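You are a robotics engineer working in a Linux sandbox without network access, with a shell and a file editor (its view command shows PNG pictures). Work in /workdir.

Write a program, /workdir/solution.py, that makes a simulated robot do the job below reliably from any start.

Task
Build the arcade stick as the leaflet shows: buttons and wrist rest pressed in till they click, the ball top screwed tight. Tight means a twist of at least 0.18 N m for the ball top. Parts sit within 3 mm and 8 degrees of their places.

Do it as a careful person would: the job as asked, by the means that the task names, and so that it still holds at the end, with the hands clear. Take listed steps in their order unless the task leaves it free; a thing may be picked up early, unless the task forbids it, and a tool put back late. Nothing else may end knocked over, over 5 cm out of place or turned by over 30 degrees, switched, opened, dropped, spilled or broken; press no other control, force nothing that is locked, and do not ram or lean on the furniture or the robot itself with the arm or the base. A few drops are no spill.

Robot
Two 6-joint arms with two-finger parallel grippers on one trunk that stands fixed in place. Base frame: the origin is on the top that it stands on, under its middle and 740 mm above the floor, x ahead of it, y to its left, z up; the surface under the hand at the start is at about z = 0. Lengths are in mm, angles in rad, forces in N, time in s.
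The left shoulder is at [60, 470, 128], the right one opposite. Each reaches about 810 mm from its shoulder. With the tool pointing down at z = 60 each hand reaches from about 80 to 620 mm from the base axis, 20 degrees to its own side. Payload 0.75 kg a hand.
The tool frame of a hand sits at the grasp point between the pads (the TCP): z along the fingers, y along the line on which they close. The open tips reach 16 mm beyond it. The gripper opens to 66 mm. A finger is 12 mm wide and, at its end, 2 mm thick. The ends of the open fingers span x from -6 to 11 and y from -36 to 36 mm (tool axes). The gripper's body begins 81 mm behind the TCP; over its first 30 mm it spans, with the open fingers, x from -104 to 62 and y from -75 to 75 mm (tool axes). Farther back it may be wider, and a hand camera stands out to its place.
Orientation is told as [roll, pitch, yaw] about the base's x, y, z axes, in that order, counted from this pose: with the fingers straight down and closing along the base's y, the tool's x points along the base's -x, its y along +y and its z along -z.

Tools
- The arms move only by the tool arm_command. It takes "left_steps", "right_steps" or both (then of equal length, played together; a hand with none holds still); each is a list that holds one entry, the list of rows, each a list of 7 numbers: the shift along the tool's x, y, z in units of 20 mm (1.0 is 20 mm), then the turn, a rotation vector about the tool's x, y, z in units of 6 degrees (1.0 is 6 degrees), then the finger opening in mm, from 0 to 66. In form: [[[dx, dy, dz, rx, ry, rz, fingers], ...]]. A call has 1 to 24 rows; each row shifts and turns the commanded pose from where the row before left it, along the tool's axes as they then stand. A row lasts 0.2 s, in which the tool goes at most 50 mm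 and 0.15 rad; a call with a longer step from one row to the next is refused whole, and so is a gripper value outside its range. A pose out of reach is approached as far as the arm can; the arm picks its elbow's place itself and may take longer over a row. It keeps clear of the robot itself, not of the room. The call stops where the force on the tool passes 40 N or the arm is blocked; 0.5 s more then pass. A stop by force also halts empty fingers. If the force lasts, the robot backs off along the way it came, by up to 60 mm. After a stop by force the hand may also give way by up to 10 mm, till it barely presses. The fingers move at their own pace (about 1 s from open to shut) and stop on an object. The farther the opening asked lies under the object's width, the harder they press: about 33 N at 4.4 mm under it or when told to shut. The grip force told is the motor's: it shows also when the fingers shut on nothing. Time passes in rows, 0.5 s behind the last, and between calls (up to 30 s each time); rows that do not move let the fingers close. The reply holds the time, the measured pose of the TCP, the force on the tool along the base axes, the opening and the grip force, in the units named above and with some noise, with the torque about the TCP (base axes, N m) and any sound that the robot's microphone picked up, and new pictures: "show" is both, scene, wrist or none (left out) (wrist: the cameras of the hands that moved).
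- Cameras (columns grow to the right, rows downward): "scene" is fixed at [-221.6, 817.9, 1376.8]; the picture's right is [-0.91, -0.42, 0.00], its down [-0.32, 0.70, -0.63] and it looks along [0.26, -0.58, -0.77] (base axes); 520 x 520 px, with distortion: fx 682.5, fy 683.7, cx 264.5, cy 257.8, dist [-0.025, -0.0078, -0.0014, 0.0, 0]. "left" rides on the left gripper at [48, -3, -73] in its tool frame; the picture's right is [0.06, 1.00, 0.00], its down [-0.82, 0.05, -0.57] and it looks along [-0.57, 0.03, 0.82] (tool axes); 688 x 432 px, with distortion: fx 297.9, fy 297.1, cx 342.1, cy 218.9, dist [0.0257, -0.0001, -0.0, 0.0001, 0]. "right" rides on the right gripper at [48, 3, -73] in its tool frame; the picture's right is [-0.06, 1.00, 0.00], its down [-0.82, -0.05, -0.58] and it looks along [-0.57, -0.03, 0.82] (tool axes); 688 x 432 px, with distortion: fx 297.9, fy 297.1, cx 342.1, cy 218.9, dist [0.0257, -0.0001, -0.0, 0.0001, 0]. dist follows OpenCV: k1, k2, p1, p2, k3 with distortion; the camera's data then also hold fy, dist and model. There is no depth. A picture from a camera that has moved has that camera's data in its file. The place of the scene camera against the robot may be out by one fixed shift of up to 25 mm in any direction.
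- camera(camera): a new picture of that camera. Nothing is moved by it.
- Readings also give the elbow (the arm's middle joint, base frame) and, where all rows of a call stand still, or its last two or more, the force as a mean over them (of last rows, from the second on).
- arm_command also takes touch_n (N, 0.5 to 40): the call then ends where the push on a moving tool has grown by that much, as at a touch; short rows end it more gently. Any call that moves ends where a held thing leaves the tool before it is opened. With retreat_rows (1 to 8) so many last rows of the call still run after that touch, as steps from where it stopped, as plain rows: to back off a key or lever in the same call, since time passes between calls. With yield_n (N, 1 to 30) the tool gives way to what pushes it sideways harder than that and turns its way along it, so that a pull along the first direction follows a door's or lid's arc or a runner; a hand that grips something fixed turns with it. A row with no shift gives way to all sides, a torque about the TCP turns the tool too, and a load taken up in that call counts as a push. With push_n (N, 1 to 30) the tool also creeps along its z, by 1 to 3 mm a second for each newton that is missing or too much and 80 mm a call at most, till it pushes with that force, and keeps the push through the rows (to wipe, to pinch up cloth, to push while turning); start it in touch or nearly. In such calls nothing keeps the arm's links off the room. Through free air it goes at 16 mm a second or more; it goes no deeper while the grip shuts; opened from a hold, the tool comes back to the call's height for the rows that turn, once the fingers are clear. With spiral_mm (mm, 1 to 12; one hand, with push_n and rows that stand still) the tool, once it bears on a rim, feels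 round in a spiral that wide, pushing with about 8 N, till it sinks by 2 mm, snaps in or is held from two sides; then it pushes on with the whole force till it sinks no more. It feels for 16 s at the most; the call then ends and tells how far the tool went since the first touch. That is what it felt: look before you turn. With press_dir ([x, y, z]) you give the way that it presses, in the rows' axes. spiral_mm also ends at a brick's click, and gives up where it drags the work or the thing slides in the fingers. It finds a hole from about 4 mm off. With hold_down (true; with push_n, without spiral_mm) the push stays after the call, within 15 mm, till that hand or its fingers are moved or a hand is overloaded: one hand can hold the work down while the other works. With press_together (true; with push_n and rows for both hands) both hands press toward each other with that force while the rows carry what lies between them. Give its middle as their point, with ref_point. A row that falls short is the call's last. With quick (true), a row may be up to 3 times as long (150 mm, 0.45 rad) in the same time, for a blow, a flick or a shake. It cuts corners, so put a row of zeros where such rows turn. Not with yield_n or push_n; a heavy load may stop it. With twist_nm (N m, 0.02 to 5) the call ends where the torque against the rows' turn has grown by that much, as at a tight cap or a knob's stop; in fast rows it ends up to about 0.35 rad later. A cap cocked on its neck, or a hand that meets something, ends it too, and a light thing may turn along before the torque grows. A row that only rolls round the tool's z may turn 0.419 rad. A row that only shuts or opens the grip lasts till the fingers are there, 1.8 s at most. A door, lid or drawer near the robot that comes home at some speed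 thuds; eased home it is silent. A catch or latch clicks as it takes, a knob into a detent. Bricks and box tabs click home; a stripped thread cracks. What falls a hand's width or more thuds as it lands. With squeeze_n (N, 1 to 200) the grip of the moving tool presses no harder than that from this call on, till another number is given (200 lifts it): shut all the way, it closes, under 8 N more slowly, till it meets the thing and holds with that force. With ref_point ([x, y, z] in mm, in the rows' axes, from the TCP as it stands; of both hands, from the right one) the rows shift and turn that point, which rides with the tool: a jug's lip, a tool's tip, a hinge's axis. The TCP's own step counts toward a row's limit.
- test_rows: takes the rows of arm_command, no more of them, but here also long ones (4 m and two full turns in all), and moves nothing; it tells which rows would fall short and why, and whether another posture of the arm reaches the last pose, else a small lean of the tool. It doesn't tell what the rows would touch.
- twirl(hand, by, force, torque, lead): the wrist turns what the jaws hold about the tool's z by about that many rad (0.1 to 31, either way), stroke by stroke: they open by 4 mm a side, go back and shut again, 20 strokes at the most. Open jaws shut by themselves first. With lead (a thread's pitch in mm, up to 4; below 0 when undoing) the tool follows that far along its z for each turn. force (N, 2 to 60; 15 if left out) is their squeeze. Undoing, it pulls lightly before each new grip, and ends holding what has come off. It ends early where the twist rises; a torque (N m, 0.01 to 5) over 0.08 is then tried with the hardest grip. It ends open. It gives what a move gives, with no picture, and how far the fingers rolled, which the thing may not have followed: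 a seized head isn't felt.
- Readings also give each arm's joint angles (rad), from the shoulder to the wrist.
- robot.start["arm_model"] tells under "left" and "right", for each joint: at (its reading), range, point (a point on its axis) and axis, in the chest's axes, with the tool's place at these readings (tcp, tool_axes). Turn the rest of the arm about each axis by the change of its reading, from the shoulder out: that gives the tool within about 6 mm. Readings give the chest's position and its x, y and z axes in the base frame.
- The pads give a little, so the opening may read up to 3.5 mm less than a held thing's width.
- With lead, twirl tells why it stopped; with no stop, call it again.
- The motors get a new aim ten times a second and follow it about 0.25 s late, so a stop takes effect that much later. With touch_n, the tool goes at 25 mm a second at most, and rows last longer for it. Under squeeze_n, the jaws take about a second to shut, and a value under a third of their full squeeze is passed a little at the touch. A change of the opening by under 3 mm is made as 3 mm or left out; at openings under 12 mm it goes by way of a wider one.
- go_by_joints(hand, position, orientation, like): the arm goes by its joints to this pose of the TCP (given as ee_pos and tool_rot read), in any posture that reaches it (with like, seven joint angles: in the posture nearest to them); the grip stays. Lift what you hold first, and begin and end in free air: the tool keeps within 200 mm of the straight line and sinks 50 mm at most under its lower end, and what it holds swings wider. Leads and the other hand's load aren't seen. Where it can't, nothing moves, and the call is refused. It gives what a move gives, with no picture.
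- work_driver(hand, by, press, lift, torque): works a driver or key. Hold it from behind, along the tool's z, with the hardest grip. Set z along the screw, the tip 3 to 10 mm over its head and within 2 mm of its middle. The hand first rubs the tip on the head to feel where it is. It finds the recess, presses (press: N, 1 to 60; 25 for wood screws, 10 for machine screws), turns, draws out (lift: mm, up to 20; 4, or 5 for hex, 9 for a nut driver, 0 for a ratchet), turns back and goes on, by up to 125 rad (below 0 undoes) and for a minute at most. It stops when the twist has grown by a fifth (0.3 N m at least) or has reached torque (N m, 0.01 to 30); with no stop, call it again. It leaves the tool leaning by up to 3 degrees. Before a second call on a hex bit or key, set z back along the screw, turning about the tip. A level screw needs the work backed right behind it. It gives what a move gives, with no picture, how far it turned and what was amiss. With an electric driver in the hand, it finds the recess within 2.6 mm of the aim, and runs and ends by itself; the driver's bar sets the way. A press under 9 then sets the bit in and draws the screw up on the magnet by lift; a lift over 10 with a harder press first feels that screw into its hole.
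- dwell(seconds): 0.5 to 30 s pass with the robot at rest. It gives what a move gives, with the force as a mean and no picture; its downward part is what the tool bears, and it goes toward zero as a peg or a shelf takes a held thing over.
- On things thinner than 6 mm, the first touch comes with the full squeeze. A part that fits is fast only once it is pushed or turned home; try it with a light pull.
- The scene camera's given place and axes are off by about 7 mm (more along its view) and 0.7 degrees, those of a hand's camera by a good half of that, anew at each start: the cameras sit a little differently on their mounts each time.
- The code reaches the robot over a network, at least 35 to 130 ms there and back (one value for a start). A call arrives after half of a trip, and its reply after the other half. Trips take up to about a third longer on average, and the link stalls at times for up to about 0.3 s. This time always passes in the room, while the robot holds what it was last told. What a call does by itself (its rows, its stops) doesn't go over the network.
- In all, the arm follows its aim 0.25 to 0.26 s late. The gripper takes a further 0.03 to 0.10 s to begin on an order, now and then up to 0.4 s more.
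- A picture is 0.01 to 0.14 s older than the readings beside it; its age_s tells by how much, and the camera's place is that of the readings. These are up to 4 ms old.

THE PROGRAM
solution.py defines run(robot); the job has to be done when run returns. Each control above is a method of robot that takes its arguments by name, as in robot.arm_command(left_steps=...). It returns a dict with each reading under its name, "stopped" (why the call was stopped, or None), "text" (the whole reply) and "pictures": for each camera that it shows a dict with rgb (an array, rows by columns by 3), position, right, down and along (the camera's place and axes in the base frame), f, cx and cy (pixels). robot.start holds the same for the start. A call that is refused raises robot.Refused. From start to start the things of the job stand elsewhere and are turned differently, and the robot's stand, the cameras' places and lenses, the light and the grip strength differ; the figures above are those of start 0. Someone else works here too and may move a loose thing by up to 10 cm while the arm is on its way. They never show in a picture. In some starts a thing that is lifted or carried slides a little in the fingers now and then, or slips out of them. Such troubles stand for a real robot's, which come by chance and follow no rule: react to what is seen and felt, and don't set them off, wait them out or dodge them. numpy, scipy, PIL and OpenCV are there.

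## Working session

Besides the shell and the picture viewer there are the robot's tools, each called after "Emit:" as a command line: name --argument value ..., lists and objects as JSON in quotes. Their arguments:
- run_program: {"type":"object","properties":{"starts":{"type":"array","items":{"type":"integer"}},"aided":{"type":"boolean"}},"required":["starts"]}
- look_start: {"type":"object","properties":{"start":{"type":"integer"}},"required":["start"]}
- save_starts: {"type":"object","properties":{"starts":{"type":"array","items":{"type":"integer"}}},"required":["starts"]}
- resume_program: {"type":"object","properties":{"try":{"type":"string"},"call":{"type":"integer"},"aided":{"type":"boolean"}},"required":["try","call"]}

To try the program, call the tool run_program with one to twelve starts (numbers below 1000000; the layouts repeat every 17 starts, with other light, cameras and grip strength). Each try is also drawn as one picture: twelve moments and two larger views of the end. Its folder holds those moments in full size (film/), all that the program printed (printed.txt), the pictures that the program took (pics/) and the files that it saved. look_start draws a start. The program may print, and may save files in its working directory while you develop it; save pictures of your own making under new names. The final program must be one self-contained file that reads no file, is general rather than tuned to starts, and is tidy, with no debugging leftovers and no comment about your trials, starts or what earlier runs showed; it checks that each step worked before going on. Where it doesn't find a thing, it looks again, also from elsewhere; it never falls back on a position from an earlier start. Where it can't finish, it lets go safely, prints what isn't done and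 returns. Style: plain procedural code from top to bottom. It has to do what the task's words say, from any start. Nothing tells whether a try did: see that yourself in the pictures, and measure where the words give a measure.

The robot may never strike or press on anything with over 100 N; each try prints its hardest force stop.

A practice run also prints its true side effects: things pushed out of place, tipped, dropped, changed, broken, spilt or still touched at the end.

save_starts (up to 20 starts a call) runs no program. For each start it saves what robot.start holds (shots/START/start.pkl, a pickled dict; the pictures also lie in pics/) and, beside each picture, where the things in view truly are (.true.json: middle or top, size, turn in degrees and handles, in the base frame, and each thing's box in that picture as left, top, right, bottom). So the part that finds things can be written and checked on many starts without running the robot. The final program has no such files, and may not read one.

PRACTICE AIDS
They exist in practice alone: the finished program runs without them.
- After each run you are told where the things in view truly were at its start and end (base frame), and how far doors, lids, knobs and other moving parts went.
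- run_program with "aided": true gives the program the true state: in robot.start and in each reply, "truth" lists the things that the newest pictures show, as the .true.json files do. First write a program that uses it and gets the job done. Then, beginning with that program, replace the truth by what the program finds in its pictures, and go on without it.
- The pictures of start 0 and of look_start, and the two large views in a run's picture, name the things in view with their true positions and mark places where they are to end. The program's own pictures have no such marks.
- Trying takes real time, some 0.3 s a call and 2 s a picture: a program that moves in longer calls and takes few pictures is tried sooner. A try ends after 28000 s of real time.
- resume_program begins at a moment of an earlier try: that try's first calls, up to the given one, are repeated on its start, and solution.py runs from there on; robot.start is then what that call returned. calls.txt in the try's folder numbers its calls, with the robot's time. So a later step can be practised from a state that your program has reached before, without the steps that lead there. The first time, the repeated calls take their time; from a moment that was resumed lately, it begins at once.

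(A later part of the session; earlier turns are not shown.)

```bash
cd /workdir && cat dev/src/10_geometry.py dev/src/20_arm.py dev/src/30_camera.py
```

```text
"""Builds the arcade stick as its leaflet shows.

The arms' readings are degrees off, so both arms are first calibrated against the case with their
hand cameras. Each part is then found, taken, measured in the fingers, set in its place and checked.
The right hand builds; the left one brings it what lies out of its reach and looks for the ball's hole.

Lengths are in mm and angles in rad. Poses are 4 x 4 matrices in the base frame unless named otherwise.
Four kinds of dict hold the state:
    arm    one arm's model, calibration, last readings and commanded joint angles ("aim")
    view   a hand camera's picture with the poses of the camera and the tool
    part   a part's kind, colour and seat, and its pose at rest ("frame") or in the tool frame ("hold")
    world  both arms, the parts, the poses of the case and the peg board, and a map of all else
"""
from itertools import product

import cv2
import numpy as np
from scipy.ndimage import map_coordinates
from scipy.optimize import least_squares
from scipy.spatial.transform import Rotation

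UP = np.array([0.0, 0.0, 1.0])
TOOL_DOWN = np.diag([-1.0, 1.0, -1.0])


class Unfinished(Exception):
    """A step of the job that cannot be done."""


# ---------------------------------------------------------------- geometry

def turn(vector):
    """The matrix of a rotation vector."""
    return cv2.Rodrigues(np.asarray(vector, float))[0]


def turn_vector(matrix):
    return Rotation.from_matrix(matrix).as_rotvec()


def pose(position=(0, 0, 0), axes=np.eye(3)):
    result = np.eye(4)
    result[:3, :3], result[:3, 3] = axes, position
    return result


def inverse(frame):
    return pose(-frame[:3, :3].T @ frame[:3, 3], frame[:3, :3].T)


def carry(frame, points):
    """Points given in a frame, told in its parent."""
    return np.asarray(points, float) @ frame[:3, :3].T + frame[:3, 3]


def shifted(frame, by):
    return pose(by) @ frame


def nudged(frame, change):
    """The frame shifted by change[:3] and turned about its origin by change[3:] degrees."""
    return pose(frame[:3, 3] + change[:3], turn(np.radians(change[3:])) @ frame[:3, :3])


def flat_pose(x, y, z, yaw):
    return pose((x, y, z), turn(UP * yaw))


def yaw_of(frame):
    return np.arctan2(frame[1, 0], frame[0, 0])


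def tool_axes(yaw, pitch=0.0, roll=0.0):
    return Rotation.from_euler("xyz", [roll, pitch, yaw]).as_matrix() @ TOOL_DOWN


def unit(vectors):
    return vectors / (np.linalg.norm(vectors, axis=-1, keepdims=True) + 1e-12)


def square(columns):
    """The rotation matrix nearest to these columns."""
    left, _, right = np.linalg.svd(np.column_stack(columns))
    return left @ right


def turn_onto(start, end):
    """The shortest turn that takes one direction to another."""
    axis = np.cross(start, end)
    if np.linalg.norm(axis) < 1e-9:
        axis = np.cross(start, np.eye(3)[np.argmin(np.abs(start))])
    return turn(unit(axis) * angle_between(start, end))


def angle_between(one, other):
    return np.arccos(np.clip(unit(one) @ unit(other), -1, 1))


def wrapped(angle):
    return (angle + np.pi) % (2 * np.pi) - np.pi


def spokes(count):
    """Level unit vectors, evenly spaced round the circle."""
    angles = np.arange(count) * 2 * np.pi / count
    return np.column_stack([np.cos(angles), np.sin(angles), np.zeros(count)])


# ---------------------------------------------------------------- arms

JOINTS = [0, 1, 3, 4, 5, 6]
LINK, WRIST = 303.0, 200.0
REACH = 584.0
TRAVEL_HEIGHT = 150.0
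OPEN = 66.0
# How far the command must lead each joint to move it down (row 0) and up (row 1) its range,
# and what each metre of reach adds to that.
LEAD = np.array([[-1.5, 4, -13, -2, -3, -3], [1.5, 5, -1.5, 2, 1, 2.5]]) / 1000
LEAD_BY_REACH = np.array([[0, -74, 0, 0, 0, 0], [0, -22, 0, 0, 0, 0]]) / 1000
# How far from its goal each joint is left rather than turned back. The other joints make up for it,
# weighing the tool's misses against the squares of their own turns.
PLAY = np.array([1, 4, 4, 1, 1, 4]) / 1000
WEIGHTS, DAMPING = np.array([1, 1, 0.4, 40, 40, 20]), 900.0


def make_arm(robot, name):
    start = robot.start
    model, picture = start["arm_model"][name], start["pictures"][name]
    chest = np.array(start["chest position"], float)
    arm = {
        "robot": robot, "name": name, "grip": OPEN, "heard": [], "adrift": True, "lens": picture,
        "offsets": np.zeros(6), "gains": np.ones(3), "elbow limit": 505.0 if name == "right" else 540.0,
        "axes": unit(np.array(model["axis"], float)[JOINTS]),
        "points": np.array(model["point"], float)[JOINTS] + chest,
        "at": np.array(model["at"], float)[JOINTS],
        "range": np.array(model["range"], float)[JOINTS],
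        "home": pose(model["tcp"] + chest, square(model["tool_axes"])),
        "lead": LEAD.copy(),
    }
    take_reading(arm, start)
    camera = pose(picture["position"], square([picture["right"], picture["down"], picture["along"]]))
    arm["given_mount"] = arm["mount"] = inverse(arm["read"]) @ camera
    arm["aim"] = arm["joints"] + leads(arm, arm["joints"]).mean(axis=0)
    return arm


def forward(arm, joints):
    """The tool's pose at these joint angles, and its Jacobian."""
    frame, axes, points = np.eye(4), np.empty((6, 3)), np.empty((6, 3))
    for i, (axis, point) in enumerate(zip(arm["axes"], arm["points"])):
        axes[i], points[i] = frame[:3, :3] @ axis, carry(frame, point)
        spin = turn(axis * (joints[i] - arm["at"][i]))
        frame = frame @ pose(point - spin @ point, spin)
    frame = frame @ arm["home"]
    return frame, np.vstack([np.cross(axes, frame[:3, 3] - points).T, axes.T])


def solve_joints(arm, goal, joints):
    """The joint angles near a guess that give a pose, or None."""
    joints = np.array(joints, float)
    for _ in range(25):
        frame, jacobian = forward(arm, joints)
        miss = np.r_[goal[:3, 3] - frame[:3, 3], turn_vector(goal[:3, :3] @ frame[:3, :3].T)]
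        step = np.linalg.lstsq(jacobian, miss, rcond=None)[0]
        joints += step * min(1.0, 0.5 / (np.abs(step).max() + 1e-12))
        if np.abs(step).max() < 1e-5:
            return joints
    return None


def wrist_reach(arm, frame):
    """The way from the shoulder to the wrist."""
    return frame[:3, 3] - WRIST * frame[:3, 2] - arm["points"][1]


def elbow_room(arm, frame):
    """How much farther the elbow, which folds back as the hand comes near, may go toward the wall."""
    reach = wrist_reach(arm, frame)
    slope = np.arctan2(reach[2], np.hypot(*reach[:2])) + np.arccos(min(np.linalg.norm(reach) / (2 * LINK), 1))
    return arm["elbow limit"] - abs(arm["points"][1][1] + LINK * np.cos(slope) * unit(reach[:2])[1])


def posture(arm, goal):
    """The joint readings that put the tool truly at a pose, or None where it is out of reach."""
    reach = wrist_reach(arm, goal)
    if np.linalg.norm(reach) > REACH or np.hypot(*reach[:2]) < 100 or elbow_room(arm, goal) < 0:
        return None
    side = arm["axes"][0][2]
    heading = np.arctan2(reach[1], reach[0])
    yaw = np.arctan2(-goal[0, 1], goal[1, 1])
    joints = solve_joints(arm, goal, [side * heading, 0.2, 1.5, 0.0, 1.4, side * wrapped(heading - yaw)])
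    if joints is None:
        return None
    joints = wrapped(joints - arm["offsets"])
    in_range = (joints > arm["range"][:, 0] + 0.15) & (joints < arm["range"][:, 1] - 0.15)
    return joints if in_range.all() and joints[4] > 0.2 and abs(joints[3]) < 1.7 else None


def take_reading(arm, reply):
    name = arm["name"]
    roll, pitch, yaw = reply[name + "_tool_rot"]
    arm["read"] = pose(reply[name + "_ee_pos"], tool_axes(yaw, pitch, roll))
    rough = np.array(reply[name + "_joint angles"], float)[JOINTS]
    fine = solve_joints(arm, arm["read"], rough)
    arm["joints"] = fine if fine is not None and np.abs(fine - rough).max() < 0.02 else rough
    arm["width"] = reply[name + "_width"]
    arm["force"] = np.array(reply.get(name + "_mean force", reply[name + "_wrist_force"]), float)
    arm["twist"] = -arm["read"][:3, 2] @ reply[name + "_ft_torque"]
    arm["reply"] = reply
    arm["heard"] += [line for line in reply.get("text", "").splitlines() if line.startswith("heard")]


def tool_pose(arm):
    """Where the tool truly is."""
    return forward(arm, arm["joints"] + arm["offsets"])[0]


def off_by(arm, goal):
    """How far the tool is from a pose, its height counting less."""
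    return np.linalg.norm((tool_pose(arm) - goal)[:3, 3] * WEIGHTS[:3])


def rows_along(frames, grip):
    """The rows of arm_command that lead through these poses."""
    rows = []
    for before, after in zip(frames, frames[1:]):
        step = inverse(before) @ after
        rows.append([*step[:3, 3] / 20, *np.degrees(turn_vector(step[:3, :3])) / 6, grip])
    return [[float(value) for value in row] for row in rows]


def path_between(arm, start, end, stride):
    """Poses from one set of joint angles to another: straight but for the elbow's sake, never round a joint's stop."""
    first, last = forward(arm, start)[0][:3, 3], forward(arm, end)[0][:3, 3]
    count = int(max(1, np.ceil(np.linalg.norm(last - first) / stride)))
    while True:
        frames = [pose(first + share * (last - first), forward(arm, start + share * (end - start))[0][:3, :3])
                  for share in np.linspace(0, 1, count + 1)]
        least = min(0.0, elbow_room(arm, frames[0]), elbow_room(arm, frames[-1])) - 2
        for frame in frames:
            while elbow_room(arm, frame) < least and np.linalg.norm(wrist_reach(arm, frame)) < REACH - 100:
                frame[:2, 3] += 3 * unit(wrist_reach(arm, frame)[:2])
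        steps = [np.linalg.norm((a - b)[:3, 3]) for a, b in zip(frames, frames[1:])]
        turns = [np.linalg.norm(turn_vector(a[:3, :3].T @ b[:3, :3])) for a, b in zip(frames, frames[1:])]
        if max(turns) < 0.14 and max(steps) < 48:
            return frames
        count = max(count + 1, int(count * max(turns) / 0.14))


def send(arm, rows, **options):
    """Plays rows; tells whether they all ran."""
    for first in range(0, len(rows), 24):
        reply = arm["robot"].arm_command(**{arm["name"] + "_steps": [rows[first:first + 24]]}, **options)
        take_reading(arm, reply)
        if reply["stopped"] or "approached as far as" in reply["text"]:
            arm["aim"], arm["adrift"] = arm["joints"].copy(), True
            return False
    return True


def still_rows(arm, count):
    return [[0.0] * 6 + [float(arm["grip"])] for _ in range(count)]


def leads(arm, joints):
    """How far the command must lead the joints, down and up, in this posture."""
    return arm["lead"] + LEAD_BY_REACH * np.hypot(*wrist_reach(arm, forward(arm, joints)[0])[:2]) / 1000


def aim_for(arm, goal, free):
    """The joint command that brings the tool to rest at a goal against the joints' friction."""
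    gap, lead, (down, up) = goal - arm["joints"], arm["aim"] - arm["joints"], leads(arm, goal)
    stays = (np.abs(gap) < PLAY) & (gap * (lead - (down + up) / 2) < 0)
    if not stays.all():
        jacobian = forward(arm, goal + arm["offsets"])[1] * WEIGHTS[:, None]
        others, miss = jacobian[:, ~stays], jacobian[:, stays] @ gap[stays]
        gap[~stays] += np.linalg.solve(others.T @ others + DAMPING * np.eye(others.shape[1]), others.T @ miss)
    # A joint that sticks just short of its goal is urged harder.
    urged = free & (np.abs(gap) < 0.012)
    going = np.where(gap > 0, np.where(urged, np.maximum(lead, up), up), np.where(urged, np.minimum(lead, down), down))
    resting = np.clip(lead, 0.8 * down + 0.2 * up, 0.2 * down + 0.8 * up) if free else lead
    return arm["joints"] + np.where(stays | (np.abs(gap) < 0.0006), resting, gap + going)


def move(arm, goal, stride=40.0, free=True, **options):
    """Takes the tool straight to a true pose; tells whether nothing stopped it. Free moves teach the friction."""
    joints = posture(arm, goal)
    if joints is None:
        return False
    before, aim = arm["joints"], aim_for(arm, joints, free)
    rows = rows_along(path_between(arm, arm["aim"], aim, stride), arm["grip"])
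    arm["aim"] = aim
    if not send(arm, rows + still_rows(arm, 1), **options):
        return False
    moved = arm["joints"] - before
    if free and not arm["adrift"] and np.abs(moved).max() < 0.3:
        error = np.clip(aim - arm["joints"] - leads(arm, joints), -0.008, 0.008)
        error *= np.array([moved < -0.004, moved > 0.004])
        arm["lead"] += 0.08 * (error.sum(axis=0) + error / 2)
    return True


def renew_aim(arm):
    """Makes the commanded pose known again after a call that left it open. Only in free air."""
    aim = arm["joints"] + leads(arm, arm["joints"]).mean(axis=0)
    frame = forward(arm, aim)[0]
    angles = Rotation.from_matrix(frame[:3, :3] @ TOOL_DOWN).as_euler("xyz")
    try:
        take_reading(arm, arm["robot"].go_by_joints(
            hand=arm["name"], position=frame[:3, 3].tolist(), orientation=angles.tolist(),
            like=np.insert(aim, 2, 0.0).tolist()))
    except arm["robot"].Refused:
        return
    arm["aim"], arm["adrift"] = aim, False


def set_grip(arm, opening):
    arm["grip"] = float(np.clip(opening, 0, OPEN))
    send(arm, still_rows(arm, 3))


def settle(arm, goal, within=0.4, stride=20.0):
    """Takes the tool to a pose and corrects it until it is that near; tells whether nothing was in the way."""
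    for attempt in range(7):
        if not move(arm, goal, stride) or np.linalg.norm(arm["force"]) > 20:
            return False
        if off_by(arm, goal) < within * (1 + attempt / 4):
            return True
    return off_by(arm, goal) < 3


def lower(arm, tool, first, last, force=6.0):
    """Lowers the hand from one height over a pose to another; tells whether nothing held it up."""
    for height in np.linspace(first, last, int(np.ceil((first - last) / 2.5)) + 1):
        goal = shifted(tool, height * UP)
        if not move(arm, goal, 3):
            return False
        lag, push = tool_pose(arm)[2, 3] - goal[2, 3], arm["force"][2]
        if push > force or lag > (1.5 if push > 4.5 else 3.5):
            return False
    return True


def push_along(arm, steps, **options):
    """Keeps the hand pushing straight down while it takes these steps along its x and y."""
    rows = [[x / 20, y / 20, 0.0, 0.0, 0.0, 0.0, arm["grip"]] for x, y in steps]
    send(arm, rows, press_dir=(-tool_pose(arm)[2, :3]).tolist(), **options)
    arm["aim"], arm["adrift"] = arm["joints"].copy(), True


def withdraw(arm, by):
    """Moves the hand off what it may touch, and makes its commanded pose known again."""
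    for share in (1.0, 0.6, 0.3):
        if posture(arm, shifted(tool_pose(arm), share * by)) is not None:
            move(arm, shifted(tool_pose(arm), share * by), 8.0)
            break
    if arm["adrift"]:
        renew_aim(arm)


# ---------------------------------------------------------------- pictures

# Corners of one finger in the tool frame, y counted outward from the inner face of its tip.
TIP_FRONT, TIP_REAR, TIP_OUTER = (8.1, 0.0, 15.8), (-1.5, 0.0, 15.8), (8.1, 2.7, 15.8)
FINGER_FRONT, FINGER_REAR = (15.65, 17.0, -20.0), (-17.6, 4.4, -30.0)
# Level maps of the table.
MAP_CELL, MAP_CORNER, MAP_SHAPE = 3.0, np.array([-150.0, -720.0]), (400, 300)
MAP_SPOTS = np.stack([*np.mgrid[:MAP_SHAPE[0], :MAP_SHAPE[1]][::-1] * MAP_CELL + MAP_CORNER[:, None, None],
                      np.zeros(MAP_SHAPE)], axis=-1)


def make_view(arm, picture):
    return {"arm": arm, "picture": picture, "joints": arm["joints"], "width": arm["width"], "layers": {},
            "tool": tool_pose(arm), "camera": tool_pose(arm) @ arm["mount"], "mount": arm["mount"]}


def look(arm):
    reply = arm["robot"].camera(camera=arm["name"])
    return make_view(arm, reply["pictures"][arm["name"]])


def project(view, points, camera=None):
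    """The pixels of points; those behind the camera come out at -1e4."""
    picture = view["picture"]
    camera = view["camera"] if camera is None else camera
    local = (np.reshape(points, (-1, 3)) - camera[:3, 3]) @ camera[:3, :3]
    x, y = (local[:, :2] / np.maximum(local[:, 2:], 1e-3)).T
    k1, k2, p1, p2 = picture["dist"][:4]
    r2 = np.minimum(x * x + y * y, 4.0)
    scale = 1 + k1 * r2 + k2 * r2 * r2
    pixels = np.column_stack([(x * scale + 2 * p1 * x * y + p2 * r2) * picture["f"] + picture["cx"],
                              (y * scale + 2 * p2 * x * y + p1 * r2) * picture["fy"] + picture["cy"]])
    pixels[local[:, 2] < 1] = -1e4
    return np.clip(pixels, -1e4, 1e4)


def rays(view, pixels):
    """The directions in which a view sees these pixels."""
    picture = view["picture"]
    lens = np.array([[picture["f"], 0, picture["cx"]], [0, picture["fy"], picture["cy"]], [0, 0, 1]])
    flat = cv2.undistortPoints(np.reshape(pixels, (-1, 1, 2)).astype(float), lens, np.array(picture["dist"], float))
    return unit(np.column_stack([flat[:, 0], np.ones(len(flat))])) @ view["camera"][:3, :3].T


def at_height(view, pixels, height):
    """Where the rays through these pixels meet a level plane."""
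    ways, eye = rays(view, pixels), view["camera"][:3, 3]
    return eye + ways * ((height - eye[2]) / np.minimum(ways[:, 2], -0.02))[:, None]


def finger_edges(width):
    """Points on the fingers' outline in the tool frame, each edge's direction, and its side."""
    points, tangents = [], []
    for side in (1, -1):
        for start, end, count, sense in ((TIP_OUTER, FINGER_FRONT, 14, 1), (TIP_REAR, FINGER_REAR, 14, -1),
                                         (TIP_FRONT, TIP_REAR, 4, -1)):
            start, end = (np.add(corner, (0, width / 2, 0)) * (1, side, 1) for corner in (start, end))
            points.append(start + np.linspace(0.15, 0.85, count)[:, None] * (end - start))
            tangents.append(np.tile(unit(end - start) * sense * side, (count, 1)))
    return np.vstack(points), np.vstack(tangents)


def clear_of_fingers(view, margin=3):
    """Mask of the pixels that the fingers do not cover."""
    mask = np.ones(view["picture"]["rgb"].shape[:2], np.uint8)
    front, rear = np.subtract(FINGER_FRONT, TIP_OUTER), np.subtract(FINGER_REAR, TIP_REAR)
    blade = [TIP_FRONT, TIP_REAR, TIP_REAR + 2.0 * rear, (10, 60, -66), TIP_OUTER + 2.2 * front, TIP_OUTER]
    knuckle = [(26 + 9.5 * x, y, -59 + 10.5 * z) for x, z, _ in spokes(12) for y in (5, 27)]
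    for side in (1, -1):
        for corners in (blade, knuckle):
            points = (np.array(corners, float) + (0, view["width"] / 2, 0)) * (1, side, 1)
            pixels = project(view, points, view["mount"])
            cv2.fillConvexPoly(mask, cv2.convexHull(np.round(pixels[pixels[:, 0] > -1e4]).astype(np.int32)), 0)
    return cv2.erode(mask, np.ones((2 * margin + 1,) * 2, np.uint8)) > 0


def inside(mask, pixels, border=2):
    """Which pixels lie in a mask."""
    (columns, rows), (height, width) = np.round(pixels).astype(int).T, mask.shape
    within = (columns >= border) & (rows >= border) & (columns < width - border) & (rows < height - border)
    return within & mask[np.where(within, rows, 0), np.where(within, columns, 0)]


def colours(view):
    """The picture, lightly smoothed, with the camera's colour cast taken out."""
    return cv2.GaussianBlur(np.float32(view["picture"]["rgb"]), (0, 0), 0.7) * np.float32(view["arm"]["gains"])


def sample(image, pixels):
    return map_coordinates(image, [pixels[..., 1], pixels[..., 0]], order=1, mode="nearest")


def edge_normals(view, points, tangents, camera=None):
    """Pixels of edge points and the unit normals there, to the left of each tangent in the picture."""
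    pixels = project(view, points, camera)
    along = unit(project(view, points + 0.3 * tangents, camera) - pixels)
    return pixels, np.column_stack([along[:, 1], -along[:, 0]])


def rises(image, pixels, normals, offsets):
    """How steeply an image rises along each normal at each of the offsets."""
    spots = pixels[:, None] + normals[:, None] * offsets[:, None]
    return sample(image, spots + 0.8 * normals[:, None]) - sample(image, spots - 0.8 * normals[:, None])


def peaks(strength, offsets):
    """For each row of strengths the offset of its best peak, near peaks preferred, and its height."""
    rows, last = np.arange(len(strength)), len(offsets) - 2
    best = np.argmax(strength * np.exp(-0.8 * (offsets / offsets[-1]) ** 2), axis=1)
    for _ in range(3):
        best = np.clip(best, 1, last)
        best += np.argmax([strength[rows, best + step] for step in (-1, 0, 1)], axis=0) - 1
    real = (best >= 1) & (best <= last)
    best = np.clip(best, 1, last)
    before, top, after = (strength[rows, best + step] for step in (-1, 0, 1))
    shift = np.clip(0.5 * (before - after) / np.minimum(before - 2 * top + after, -1e-9), -1, 1)
    return offsets[best] + shift * (offsets[1] - offsets[0]), np.where(real, top, 0.0)


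def misses(view, edges, camera=None, frame=None):
    """Distances in pixels from model points to the picture's edges that were matched to them."""
    points, found, normals = edges
    points = points if frame is None else carry(frame, points)
    return ((project(view, points, camera) - found) * normals).sum(axis=1)


def joined(edges, more):
    return tuple(np.vstack(pair) for pair in zip(edges, more))


def robust_fit(errors, priors, start, scale):
    """Least squares that outliers among the errors do not sway."""
    values = np.array(start, float)
    for _ in range(4):
        error = errors(values)
        weights = np.r_[1 / np.sqrt(1 + (error / scale) ** 2), np.ones(len(priors(values)))]
        now = np.r_[error, priors(values)]
        slopes = np.column_stack([(np.r_[errors(values + step), priors(values + step)] - now) / 0.01
                                  for step in 0.01 * np.eye(len(values))])
        values -= np.linalg.lstsq(slopes * weights[:, None], now * weights, rcond=None)[0]
    return values


def level_map(view, image, height):
    """An image laid out on a level plane, rows along y and columns along x, and where it is known."""
    pixels = project(view, MAP_SPOTS + height * UP)
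    known = inside(clear_of_fingers(view, 6), pixels).reshape(MAP_SHAPE)
    pixels = pixels.reshape(*MAP_SHAPE, 2).astype(np.float32)
    return cv2.remap(image, pixels[..., 0], pixels[..., 1], cv2.INTER_LINEAR), known


def best_placement(maps, templates, size, yaws):
    """The score and the level pose at which templates, given by along and across, match level maps best."""
    half = int(size / MAP_CELL)
    ys, xs = np.mgrid[-half:half + 1, -half:half + 1] * MAP_CELL
    best = (-np.inf, None)
    for yaw in np.radians(yaws):
        layouts = templates(xs * np.cos(yaw) + ys * np.sin(yaw), ys * np.cos(yaw) - xs * np.sin(yaw))
        score = sum(cv2.filter2D(np.float32(image), -1, np.float32(layout), borderType=cv2.BORDER_CONSTANT)
                    for image, layout in zip(maps, layouts))
        _, top, _, (column, row) = cv2.minMaxLoc(score)
        if top > best[0]:
            best = (top, flat_pose(*MAP_SPOTS[row, column], yaw))
    return best
```

```bash
cd /workdir && cat dev/src/40_case.py dev/src/50_parts.py
```

```text
# ---------------------------------------------------------------- the case

# The case's frame lies in the middle of its top, x along its length with the lever on the left.
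CASE_TOP = 50.0
CASE_HALF = np.array([130.0, 90.0])
CASE_BOX = np.r_[CASE_HALF, CASE_TOP / 2]
BOX_CORNERS = np.array([(-1, -1, 0), (1, -1, 0), (1, 1, 0), (-1, 1, 0)]) * np.r_[CASE_HALF, 0]
LEVER = np.array([-78.0, 8.0, 0.0])
SHAFT_HEIGHT = 37.0
RECESS = np.array([0.0, -66.0, 0.0])
# The leaflet's buttons in its order: colour, place and radius of the hole.
BUTTONS = [("white", (-45, 67), 12), ("green", (-8, 67), 12),
           ("blue", (20, 16), 15), ("yellow", (54, 30), 15), ("red", (91, 30), 15),
           ("red", (14, -22), 15), ("blue", (49, -8), 15), ("yellow", (86, -8), 15)]


def case_edges():
    """Edges on the case's top: points, directions to their brighter side, and what they belong to."""
    points, normals, names = [], [], []

    def circle(name, centre, radius, count, sense):
        points.append(np.r_[centre[:2], 0] + radius * spokes(count))
        normals.append(sense * spokes(count))
        names.extend([name] * count)

    def polygon(name, corners, spacing, sense, trim):
        for start, end in zip(corners, np.roll(corners, -1, axis=0)):
            count = max(2, int(np.linalg.norm(end - start) / spacing))
            points.append(start + np.linspace(trim, 1 - trim, count)[:, None] * (end - start))
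            normals.append(np.tile(sense * np.cross(unit(end - start), UP), (count, 1)))
            names.extend([name] * count)

    corners = np.array([(-1, -1, 0), (1, -1, 0), (1, 1, 0), (-1, 1, 0)], float)
    for index, (_, place, radius) in enumerate(BUTTONS):
        circle(f"hole {index}", place, radius - 0.22, 24, 1)
    circle("ring", LEVER, 38.8, 48, 1)
    circle("ring", LEVER, 40.9, 48, -1)
    for way in spokes(8):
        across = 4 * np.cross(UP, way)
        polygon("mark", LEVER + np.array([27.4 * way - across, 36.4 * way, 27.4 * way + across]), 9, -1, 0.35)
    for corner in corners:
        circle("mark", corner * (119.2, 79.2, 0), 2.95, 6, -1)
    polygon("recess", RECESS + corners * (99.9, 14.95, 0), 6, 1, 0.06)
    polygon("rim", corners * np.r_[CASE_HALF, 0], 8, 1, 0.09)
    return np.vstack(points), np.vstack(normals), np.array(names)


def fit_case(view, case, spans, parts=()):
    """Fits the case's edges from a guess of its pose, seeking them within each of the spans (pixels) in turn.

    Gives the pose, the matched edges and their share of those that show."""
    image = colours(view)
    shade, orange = np.sqrt(image.mean(axis=2)) / 4, (image[..., 0] - image[..., 2]) / 80
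    in_sight = clear_of_fingers(view) & ~cover(view, [(part["kind"], view["tool"] @ part["hold"])
                                                     for part in parts if part["hold"] is not None])
    built = [part for part in parts if part["built"]]
    clear = in_sight & ~cover(view, [(part["kind"], case @ pose(part["seat"])) for part in built])
    caps = [part for part in built if part["kind"] in GROOVES
            and np.linalg.norm(carry(case, part["seat"]) - view["camera"][:3, 3]) < 190]
    points, bright, names = case_edges()
    eye = carry(inverse(case), view["camera"][:3, 3])
    usable = ~((names == "rim") & (((eye - points) * bright).sum(axis=1) > 0))
    points, bright, names = points[usable], bright[usable], names[usable]
    pivot = pose(carry(inverse(case), view["tool"][:3, 3]) * (1, 1, 0))
    guess, change = case @ pivot, np.zeros(6)

    def placed(values):
        return nudged(guess, values) @ inverse(pivot)

    for span in spans:
        case = placed(change)
        pixels, normals = edge_normals(view, carry(case, points), np.cross(bright, UP) @ case[:3, :3].T)
        offsets = np.arange(-span, span + 0.1, 0.5)
        strength = np.where((names == "ring")[:, None], rises(orange, pixels, normals, offsets),
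                            rises(shade, pixels, normals, offsets))
        offset, height = peaks(strength, offsets)
        shown = inside(clear, pixels)
        good = shown & (height > 0.05)
        edges, count = (points[good], (pixels + normals * offset[:, None])[good], normals[good]), shown.sum()
        for cap in caps:
            (spots, found, across), more = match_cap(view, cap, case @ pose(cap["seat"]), offsets, in_sight)
            edges, count = joined(edges, (spots + cap["seat"], found, across)), count + more
        stiffness = np.array([0.3, 0.3, 1, 1.5, 1.5, 0.6]) * (0.3 if span > 4 else 1.0)
        change = robust_fit(lambda values: misses(view, edges, frame=placed(values)),
                            lambda values: values * stiffness, change, max(span / 6, 0.35))
    close = np.abs(misses(view, edges, frame=placed(change))) < 0.9
    return placed(change), tuple(part[close] for part in edges), close.sum() / max(count, 1)


def guess_case(views):
    """A rough pose of the case: a dark slab with an orange ring, sought in the views laid out level."""
    dark, ring = np.zeros((2, *MAP_SHAPE), np.float32)
    for view in views:
        image, known = level_map(view, colours(view), CASE_TOP)
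        red, green, blue = image.transpose(2, 0, 1) + 4
        dark += known * np.where(blue > 0.88 * red, np.where(green < 170, 1.0, 0.0), -1.0)
        thin = cv2.morphologyEx((red - green) / (red + green), cv2.MORPH_TOPHAT, np.ones((4, 4), np.uint8))
        ring += known * np.clip(thin - 0.04, 0, 0.1) * 10

    def slab_and_ring(along, across):
        beyond = np.maximum(np.abs(along) - CASE_HALF[0], np.abs(across) - CASE_HALF[1])
        return [np.where(beyond < 0, 1.0, np.where(beyond < 25, -1.0, 0.0)),
                6 * np.exp(-0.5 * ((np.hypot(along - LEVER[0], across - LEVER[1]) - 40) / 12) ** 2)]

    return shifted(best_placement([dark, ring], slab_and_ring, 195, range(0, 360, 4))[1], CASE_TOP * UP)


def seek_case(view, case, parts=()):
    """Fits the case where its guessed pose or the camera's may be far out; None if it is not seen."""
    tool = pose(view["tool"][:3, 3])
    tries = [np.zeros(6)] + [sign * step for step in np.diag([14, 14, 0, 4, 4, 6])[[0, 1, 3, 4, 5]] for sign in (1, -1)]
    for change in tries:
        fit = fit_case(view, nudged(tool, change) @ inverse(tool) @ case, (24, 18, 12, 8, 5, 3, 2, 2), parts)
        if fit[2] > 0.6 and len(fit[1][0]) > 130:
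            return fit
    return None


def find_finger_edges(view, span):
    """Matches the fingers' outline within a span of pixels."""
    points, tangents = finger_edges(view["width"])
    pixels, normals = edge_normals(view, points, tangents, view["mount"])
    offsets = np.arange(-span, span + 0.1, 0.5)
    offset, height = peaks(rises(np.sqrt(colours(view).mean(axis=2)) / 4, pixels, normals, offsets), offsets)
    good = (height > 0.3) & inside(np.ones(view["picture"]["rgb"].shape[:2], bool), pixels)
    return points[good], (pixels + normals * offset[:, None])[good], normals[good]


def renew_views(views):
    """Brings the views' poses in line with a new calibration."""
    for view in views:
        view["mount"] = view["arm"]["mount"]
        view["tool"] = forward(view["arm"], view["joints"] + view["arm"]["offsets"])[0]
        view["camera"] = view["tool"] @ view["mount"]


def calibrate_mount(arm, views):
    """Finds where the camera sits on the hand from the fingers' outline."""
    shift = np.zeros(3)
    for span in (36, 24, 14, 8, 4, 2):
        for view in views:
            view["fingers"] = find_finger_edges(view, span)
        shift = robust_fit(lambda by: np.concatenate([misses(view, view["fingers"], shifted(arm["given_mount"], by))
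                                                      for view in views]),
                           lambda by: by / 2, shift, max(span / 5, 0.4))
        arm["mount"] = shifted(arm["given_mount"], shift)
        renew_views(views)


def calibrate(arms, views, case):
    """Finds the joints' offsets, the cameras' mounts and the case's pose that explain all matched edges."""
    def unpack(values):
        mounts = {arm["name"]: (np.radians(part[:6]), nudged(arm["given_mount"], part[6:]))
                  for arm, part in zip(arms, values[3:].reshape(-1, 12))}
        return flat_pose(values[0], values[1], CASE_TOP, np.radians(values[2])), mounts

    def errors(values):
        frame, mounts = unpack(values)
        result = [values[3:] / np.tile([3, 1.5, 1.5, 3, 3, 3, 4, 4, 4, 0.3, 0.3, 0.3], len(arms))]
        for view in views:
            offsets, mount = mounts[view["arm"]["name"]]
            result.append(misses(view, view["fingers"], mount) / 2)
            if "edges" in view:
                camera = forward(view["arm"], view["joints"] + offsets)[0] @ mount
                result.append(misses(view, view["edges"], camera, frame) / 2.5)
        return np.concatenate(result)

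    start = [case[0, 3], case[1, 3], np.degrees(yaw_of(case))]
    for arm in arms:
        start += [*np.degrees(arm["offsets"]), *(arm["mount"] - arm["given_mount"])[:3, 3], 0, 0, 0]
    case, mounts = unpack(least_squares(errors, start, loss="soft_l1", f_scale=0.5, max_nfev=30).x)
    for arm in arms:
        arm["offsets"], arm["mount"] = mounts[arm["name"]]
    renew_views(views)
    return case


# ---------------------------------------------------------------- the parts

BALL = 17.2
# A part's frame lies in its middle with z up as it is built in. Round parts: (radius, z) along the outline.
PROFILES = {
    "arcade button": [(11.0, -12.2), (14.4, -11.4), (16.5, 4.0), (16.5, 6.7), (12.1, 11.1), (6.0, 12.2)],
    "menu button": [(8.0, -12.2), (11.4, -11.4), (13.5, 4.0), (13.5, 6.7), (9.1, 11.1), (4.0, 12.2)],
    "sleeve": [(6.5, -13.4), (6.5, 13.4)],
    "dust disc": [(19.0, -1.0), (19.0, 1.0)],
    "ball top": [(BALL * np.cos(angle), max(BALL * np.sin(angle), -16.0)) for angle in np.radians(range(-85, 90, 10))],
}
CLOUDS = {kind: np.vstack([radius * spokes(60) + z * UP for radius, z in profile])
          for kind, profile in PROFILES.items()}
# The radius and the height of the dark line round a button's cap.
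GROOVES, GROOVE_HEIGHT = {"arcade button": 12.8, "menu button": 9.8}, 7.6
REST_HALF = np.array([99.5, 14.5, 8.0])
BOARD_HALF = np.array([95.0, 28.0, 7.5])
PEG_SHOULDER, PEG_TOP, PEG_SPACING = 27.0, 34.0, 62.0
CLOUDS["wrist rest"] = np.array(list(product((-1, 1), repeat=3))) * REST_HALF
# Mixes of red, green and blue in which each colour stands out from wood and from the case.
MIXES = {"red": (0.75, -1, 0), "orange": (1, -1, 0), "yellow": (0.4, 0.5, -1.2), "green": (-1, 1.4, -0.4),
         "blue": (-0.8, 0, 1), "white": (-0.3, 0, 1), "black": (-0.5, -0.5, 0)}


def hull(kind, spacing=7):
    """Points on a part's surface."""
    if kind == "wrist rest":
        return np.array(list(product(np.linspace(-1, 1, 15), (-1, 1), (-1, 1)))) * REST_HALF
    return CLOUDS[kind][::spacing]


def colour_mask(view, colour):
    """Mask of the pixels that have a colour."""
    image = colours(view)
    red, green, blue = image.transpose(2, 0, 1)
    total = red + green + blue + 20
    if colour == "white":
        bright = total > np.where(blue < 0.93 * red, 280, 520)
        return bright & (blue > 0.745 * red) & (green > 0.88 * red) & (blue < 1.1 * red)
    if colour == "black":
        return (total < 0.55 * cv2.morphologyEx(total, cv2.MORPH_CLOSE, np.ones((45, 45), np.uint8))) & (total < 200)
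    return {"red": (red - np.maximum(green, blue) > 0.27 * total) & (green - blue < 0.09 * total),
            "orange": (red - green > 0.17 * total) & (green - blue > 0.07 * total),
            "yellow": (np.minimum(red, green) - blue > 0.21 * total) & (red - green < 0.17 * total),
            "green": green - np.maximum(red, blue) > 0.09 * total,
            "blue": blue - np.maximum(red, green) > 0.13 * total}[colour]


def layers(view, colour):
    """The picture in the colour's mix, the colour's mask and the mask of what the fingers leave clear."""
    if colour not in view["layers"]:
        clear = clear_of_fingers(view, 2)
        view["layers"][colour] = (colours(view) @ np.float32(MIXES[colour]), colour_mask(view, colour) & clear, clear)
    return view["layers"][colour]


def log_shade(view):
    """The logarithm of the picture's brightness."""
    if "shade" not in view["layers"]:
        view["layers"]["shade"] = np.log(colours(view).sum(axis=2) + 20)
    return view["layers"]["shade"]


def rest_outline(view, frame):
    """Points of the wrist rest's orange pad that make its outline, and the direction of each edge."""
    arc = [(2.5 * np.cos(angle) - 2.5, 5.5 + 2.5 * np.sin(angle)) for angle in np.radians(np.arange(0, 91, 15))]
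    shoulder, pad_half = np.array([(0.0, 0.5)] + arc), REST_HALF[:2] - (0.8, 0.4)
    points, tangents = [], []
    for across, along, count in ((1, 0, 22), (0, 1, 6)):
        for side, station in product((1, -1), np.linspace(-1, 1, count) * (REST_HALF[along] - 6)):
            section = np.zeros((len(shoulder), 3))
            section[:, along], section[:, across] = station, side * (pad_half[across] + shoulder[:, 0])
            section[:, 2] = shoulder[:, 1]
            points.append(section)
            tangents.append(np.cross(UP, side * np.eye(3)[across]))
    points = np.array(points)
    normals = edge_normals(view, carry(frame, points[:, -1]), -np.array(tangents) @ frame[:3, :3].T)[1]
    reach = (project(view, carry(frame, points)).reshape(len(points), -1, 2) * normals[:, None]).sum(axis=2)
    return points[np.arange(len(points)), reach.argmax(axis=1)], normals


def outline(view, kind, frame):
    """Points of a part that make its outline in a view, and the outward normals there."""
    if kind == "wrist rest":
        return rest_outline(view, frame)
    cloud, normals = CLOUDS[kind], spokes(48)[:, :2]
    from_above = angle_between(view["camera"][:3, 3] - frame[:3, 3], frame[:3, 2]) < 1.15
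    if kind in GROOVES and "held" not in view and from_above:
        # A button's sides lie in shade.
        cloud = cloud[cloud[:, 2] > 5]
    points = cloud[(project(view, carry(frame, cloud)) @ normals.T).argmax(axis=0)]
    if kind == "sleeve":
        flanks = np.flatnonzero(points[:, 2] != np.roll(points[:, 2], 1))
        points = np.vstack([points[::2]] + [points[flanks] * (1, 1, share) for share in np.linspace(-0.8, 0.8, 10)])
        normals = np.vstack([normals[::2]] + [normals[flanks]] * 10)
    return points, normals


def unblocked(view, points, colour=None):
    """Which points neither the case nor the wrist rest hides; black ones are also lost before the case's walls."""
    result = np.ones(len(points), bool)
    for frame, half in view.get("blocks", ()):
        eye, ends = carry(inverse(frame), view["camera"][:3, 3]), carry(inverse(frame), points)
        crossings = np.array([(side * half - eye) / (ends - eye + 1e-9) for side in (-1, 1)])
        enter, leave = crossings.min(axis=0).max(axis=1), crossings.max(axis=0).min(axis=1)
        before = (1 - enter) * np.linalg.norm(ends - eye, axis=1) < 5
        if colour == "black" and half is not REST_HALF:
< truncated lines 285-327 >
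...r], offsets, clear)


def match_outline(view, part, frame, span):
    """Matches a part's outline, and a held button's groove too."""
    offsets, clear = np.arange(-span, span + 0.1, 0.5), layers(view, part["colour"])[2]
    edges, shown = match_colour(view, part["colour"], frame, *outline(view, part["kind"], frame), offsets, clear)
    if "held" in view and part["kind"] in GROOVES:
        line, count = match_groove(view, part["kind"], frame, offsets, clear)
        return joined(edges, line), shown + count
    return edges, shown


def fit_part(views, part, frame, slack, spans):
    """Fits a part's outline in the views; slack tells how far (mm, degrees) its pose may be from the guess.

    Gives the pose and, for each view, how many points of the outline fit and how many show."""
    free, change = np.flatnonzero(slack), np.zeros(np.count_nonzero(slack))

    def placed(values):
        return nudged(frame, np.eye(6)[free].T @ values)

    for span in spans:
        matches = [match_outline(view, part, placed(change), span) for view in views]

        def errors(values):
            moved = placed(values)
            return np.concatenate([misses(view, edges, frame=moved) for view, (edges, _) in zip(views, matches)])

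        change = robust_fit(errors, lambda values: 2 * values / np.array(slack)[free], change, max(span / 5, 0.5))
    return placed(change), np.array([((np.abs(misses(view, edges, frame=placed(change))) < 1.0).sum(), shown)
                                     for view, (edges, shown) in zip(views, matches)])


def filling(view, part, frame):
    """The share of a part's silhouette that has its colour, less that of a band round it."""
    _, mask, clear = layers(view, part["colour"])
    points, normals = outline(view, part["kind"], frame)
    shown = unblocked(view, carry(frame, points), part["colour"])
    pixels, normals, middle = project(view, carry(frame, points))[shown], normals[shown], project(view, frame[:3, 3])
    inner = np.vstack([middle + share * (pixels - 1.5 * normals - middle) for share in (0.55, 0.7, 0.85)])
    shares = [inside(mask, spots).sum() / max(inside(clear, spots).sum(), 1) for spots in (inner, pixels + 4 * normals)]
    return shares[0] - shares[1]


def lying(kind, spot, floor, axis):
    """The pose of a part with this axis that rests over a spot on a floor."""
    axes = turn_onto(UP, unit(np.array(axis, float)))
    return pose((spot[0], spot[1], floor - (CLOUDS[kind] @ axes.T)[:, 2].min()), axes)


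def has_heading(kind, frame):
    """Whether a resting part's outline changes as it turns on the table."""
    return kind == "wrist rest" or (kind != "ball top" and abs(frame[2, 2]) < 0.7)


def showing(views, part, frame):
    """The views in which a part at this pose would show, the nearest first."""
    spots = carry(frame, 8 * spokes(8))
    views = [view for view in views if np.mean(inside(layers(view, part["colour"])[2], project(view, spots), 6)
                                               & unblocked(view, spots)) > 0.6]
    if part["kind"] == "sleeve":
        # Seen nearly end on, the sleeve's glossy flank mirrors the table.
        aslant = [view for view in views if abs(unit(view["camera"][:3, 3] - frame[:3, 3]) @ frame[:3, 2]) < 0.93]
        views = aslant or views
    return sorted(views, key=lambda view: np.linalg.norm(view["camera"][:3, 3] - frame[:3, 3]))[:4]


def groove(view, kind, spot, percentile):
    """How much darker the line is where the cap of a button that stands upright at a spot would meet its rim."""
    ways = spokes(36)[spokes(36) @ unit((view["camera"][:3, 3] - spot) * (1, 1, 0)) > -0.2]
    points = spot + ways[:, None] * (GROOVES[kind] + np.arange(-5.8, 2.3, 0.5))[:, None] + GROOVE_HEIGHT * UP
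    shade = sample(log_shade(view), project(view, points).reshape(len(ways), -1, 2))
    within, without = np.maximum.accumulate(shade, axis=1), np.maximum.accumulate(shade[:, ::-1], axis=1)[:, ::-1]
    dips = np.minimum(within, without) - shade
    return min(np.percentile(dips[:, 5:].max(axis=1), percentile), 0.2)


def groove_agrees(views, part, frame):
    """Whether a groove shows just where it should: on an upright button, not on one on its head or on the ball."""
    kind, spot, upright = part["kind"], frame[:3, 3], frame[2, 2] > 0.7
    if part["colour"] == "red" and upright:
        grooved = np.mean([groove(view, "arcade button", spot, 35) for view in views]) > 0.06
        return grooved == (kind in GROOVES)
    near = [view for view in views if np.linalg.norm(view["camera"][:3, 3] - spot) < 270]
    if kind in GROOVES and near and not has_heading(kind, frame):
        return upright == (np.mean([groove(view, kind, spot, 55) for view in near]) > 0.09)
    return True


def judge(views, part, frame):
    """Fits a resting part from a guess of its pose; gives a mark for the fit, 1 at best, and the pose."""
    views = showing(views, part, frame)
    likely = [view for view in views if filling(view, part, frame) > 0.15]
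    if len(likely) < max(1, min(2, len(views) - 1)):
        return 0.0, frame
    turns, marks = has_heading(part["kind"], frame), []
    slack = (10, 10, 0.2 if part["kind"] == "wrist rest" else 1.5, 0, 0, 20 * turns)
    spans = (18, 12, 7, 4, 2.5) if part["kind"] == "sleeve" and turns else (12, 7, 4, 2.5)
    frame = fit_part(likely, part, frame, slack, spans)[0]
    for view in likely:
        own, ((fit, shown),) = fit_part([view], part, frame, (2, 2, 0, 0, 0, turns), (3, 2))
        marks.append(fit / (shown + 3) * max(filling(view, part, own), 0) ** 0.5)
    return sum(sorted(marks)[-2:]) / min(len(views), 2) * groove_agrees(likely, part, frame), frame


def blobs(world, view, part):
    """The middles of the patches in a view that have a part's colour and about its size."""
    mask = layers(view, part["colour"])[1].astype(np.uint8)
    if part["colour"] == "black":
        # The case's walls and the shade at their foot are black too.
        for ends in zip(BOX_CORNERS, np.roll(BOX_CORNERS, 1, axis=0)):
            wall = project(view, carry(world["case"], [*ends, *(1.05 * np.array(ends[::-1]) - CASE_TOP * UP)]))
            if (wall > -1e4).all():
                cv2.fillConvexPoly(mask, wall.astype(np.int32), 0)
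        mask = cv2.morphologyEx(mask, cv2.MORPH_CLOSE, np.ones((5, 5), np.uint8))
    mask = cv2.morphologyEx(mask, cv2.MORPH_OPEN, np.ones((3, 3), np.uint8))
    _, _, stats, middles = cv2.connectedComponentsWithStats(mask)
    reach = np.linalg.norm(at_height(view, middles, 15.0) - view["camera"][:3, 3], axis=1) / view["picture"]["f"]
    share = stats[:, cv2.CC_STAT_AREA] * reach ** 2 / np.ptp(CLOUDS[part["kind"]][:, 0]) ** 2
    return middles[1:][(share[1:] > 0.2) & (share[1:] < 6)]


def open_seats(world, part):
    """The poses in which a part would lie loose in the seats that fit it; the sleeve looks too much like the shaft."""
    return [world["case"] @ pose(other["seat"] + max(other["proud"], 0.5) * UP) for other in world["parts"]
            if other["kind"] == part["kind"] != "sleeve" and not other["built"]]


def beyond_edge(base, half, spot):
    """How far a spot lies outside the footprint of a box."""
    return (np.abs(carry(inverse(base), spot)[:2]) - half[:2]).max()


def floors_under(world, part, frame):
    """The heights that a part at about this pose may stand on: a seat, a peg, another thing or the table."""
    spot, foot, floors = frame[:3, 3], carry(frame, CLOUDS[part["kind"]])[:, 2].min(), [0.0]
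    for seat in open_seats(world, part):
        if np.linalg.norm(seat[:2, 3] - spot[:2]) < 5:
            return [carry(seat, CLOUDS[part["kind"]])[:, 2].min()]
    rest = world["rest"]
    bases = [(world["board"], BOARD_HALF, 10), (shifted(world["case"], -CASE_TOP / 2 * UP), CASE_BOX, 4),
             (world["case"] @ pose(rest["seat"]) if rest["built"] else rest["frame"], REST_HALF, 4)]
    for base, half, doubt in bases[:2 if part["kind"] == "wrist rest" else 3]:
        if base is not None and beyond_edge(base, half, spot) < doubt:
            floors = floors * int(beyond_edge(base, half, spot) > -doubt) + [base[2, 3] + half[2]]
    return floors + [PEG_SHOULDER] * int(part["kind"] == "dust disc" and abs(foot - PEG_SHOULDER) < 15)


def guesses(world, views, part, upset):
    """Poses that a part might have at the patches of its colour: upright, or upset."""
    kind, tried, axes = part["kind"], [], [UP]
    if upset and kind == "sleeve":
        axes += [*spokes(12)[:6]]
    if upset and kind in GROOVES:
        axes += [-UP, *spokes(12) + 0.12 * UP]
    floors = (0.0, 2 * REST_HALF[2], CASE_TOP) + (PEG_SHOULDER,) * (kind == "dust disc")
    for view, floor in product(views, floors):
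        for pixel, axis in product(blobs(world, view, part), axes):
            # Of an upright button, it is mostly the cap that shows its colour.
            height = lying(kind, UP, floor, axis)[2, 3] + 4 * (kind in GROOVES and axis is UP)
            spot = at_height(view, pixel, height)[0]
            frame = lying(kind, spot, floor, axis)
            if not within_job(world, spot) or all(abs(other - floor) > 5 for other in floors_under(world, part, frame)):
                continue
            if floor == CASE_TOP and at_seat(world, spot, part):
                continue
            if not any(np.linalg.norm(spot - other) < 5 and way is axis for other, way in tried):
                tried.append((spot, axis))
                yield frame


def at_seat(world, spot, part):
    """Whether a spot lies over a built-in part or, for a black part, over any of the case's dark hollows."""
    local = carry(inverse(world["case"]), spot)[:2]
    return any((np.abs(local - other["seat"][:2]) < (REST_HALF[:2] + 4 if other is world["rest"] else 15)).all()
               for other in world["parts"] if other["built"] or part["colour"] == "black")


def within_job(world, spot):
    """Whether a spot is in the arms' reach and clear of the leaflet and of other work."""
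    column, row = np.round((spot[:2] - MAP_CORNER) / MAP_CELL).astype(int)
    on_map = 0 <= row < MAP_SHAPE[0] and 0 <= column < MAP_SHAPE[1]
    return on_map and np.hypot(*spot[:2]) < 720 and world["clutter"][row, column] < 18


def candidates(world, views, part, upset):
    """Marks and poses of what looks like a part in the views."""
    if part["kind"] == "wrist rest":
        return [judge(views, part, frame) for floor in (0.0, CASE_TOP) for frame in [guess_rest(views, floor)]
                if (beyond_edge(world["case"], CASE_HALF, frame[:3, 3]) < 0) == (floor > 0)]
    begun = any(other["built"] or "last seen" in other for other in world["parts"])
    seats = open_seats(world, part) if upset and begun else []
    return [judge(views, part, frame) for frame in [*guesses(world, views, part, upset), *seats]]


def guess_rest(views, floor):
    """The likeliest pose of the wrist rest on a floor of this height."""
    seen, known = np.zeros((2, *MAP_SHAPE), np.float32)
    for view in views:
        mask, clear = level_map(view, layers(view, "orange")[1].astype(np.float32), floor + 13.0)
        seen, known = seen + mask * clear, known + clear
    return shifted(best_bar((seen - 0.3 * known) / (known + 0.2), REST_HALF), floor * UP)


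def find_board(world, views):
    """The pose of the peg board, whose wood is redder than the table's."""
    tint, known = np.zeros((2, *MAP_SHAPE), np.float32)
    for view in views:
        image, clear = level_map(view, colours(view), 2 * BOARD_HALF[2])
        red, green, blue = image.transpose(2, 0, 1) + 2
        clear &= (blue < 0.73 * red) & (blue > 0.35 * red) & (green > 0.74 * red) & (green > 50)
        tint, known = tint + clear * (red - green) / (red + green), known + clear
    tint /= known + 1e-3
    return best_bar(np.clip(tint - np.median(tint[known > 0]), 0, 0.035) * (world["clutter"] < 18), BOARD_HALF)


def best_bar(evidence, half):
    """The pose on the table at which a box of this half size covers the most evidence and has the least round it."""
    def bar(along, across):
        beyond = np.maximum(np.abs(along) - half[0], np.abs(across) - half[1])
        return [np.where(beyond < 0, 1.0, np.where(beyond < 15, -1.0, 0.0))]

    return shifted(best_placement([evidence], bar, 120, range(0, 180, 2))[1], half[2] * UP)


def list_parts():
    """The parts in the leaflet's order, each with its seat in the case's frame."""
    parts = [(f"{colour} {kind}", kind, colour, (*place, -4.0), f"hole {index}")
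             for index, (colour, place, radius) in enumerate(BUTTONS)
             for kind in ["arcade button" if radius > 13 else "menu button"]]
    parts += [("wrist rest", "wrist rest", "orange", RECESS + 4.0 * UP, "recess"),
              ("sleeve", "sleeve", "black", LEVER + 13.4 * UP, None),
              ("dust disc", "dust disc", "white", LEVER + 1.0 * UP, None),
              ("ball top", "ball top", "red", LEVER + 43.0 * UP, None)]
    return [{"name": name, "kind": kind, "colour": colour, "seat": np.array(seat, float), "edges": edges,
             "frame": None, "hold": None, "built": False, "blocked": [], "proud": 0.0}
            for name, kind, colour, seat, edges in parts]


def mark_blocks(world, views):
    """Notes in each view the boxes that may hide parts: the case and the loose wrist rest."""
    rest = world["rest"]["frame"]
    for view in views:
        view["blocks"] = [(shifted(world["case"], -CASE_TOP / 2 * UP), CASE_BOX)]
        view["blocks"] += [] if rest is None else [(rest, REST_HALF)]


def is_taken(world, colour, frame):
    """Whether a pose belongs to another part of this colour."""
    others = [part["frame"] for part in world["parts"] if part["colour"] == colour and part["frame"] is not None]
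    return any(np.linalg.norm(other[:3, 3] - frame[:3, 3]) < 24 for other in others)


def find_parts(world, views, wanted):
    """Gives the wanted parts that have no pose the poses that fit best in the views."""
    for rests, upset, least in ((True, False, 0.4), (False, False, 0.62), (False, True, 0.5)):
        mark_blocks(world, views)
        missing = [part for part in wanted if part["frame"] is None and (part["kind"] == "wrist rest") == rests]
        found = [(mark * (1.0 if frame[2, 2] > 0.7 else 0.85), kind, colour, frame)
                 for kind, colour in sorted({(part["kind"], part["colour"]) for part in missing})
                 for mark, frame in candidates(world, views, {"kind": kind, "colour": colour}, upset)]
        for mark, kind, colour, frame in sorted(found, key=lambda entry: -entry[0]):
            takers = [part for part in missing
                      if part["frame"] is None and (part["kind"], part["colour"]) == (kind, colour)]
            if mark > least and takers and not is_taken(world, colour, frame):
                takers[0]["frame"] = frame
                if kind == "dust disc" and abs(frame[2, 3] - PEG_SHOULDER) < 5:
                    world["board"][:2, 3] = frame[:2, 3]
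```

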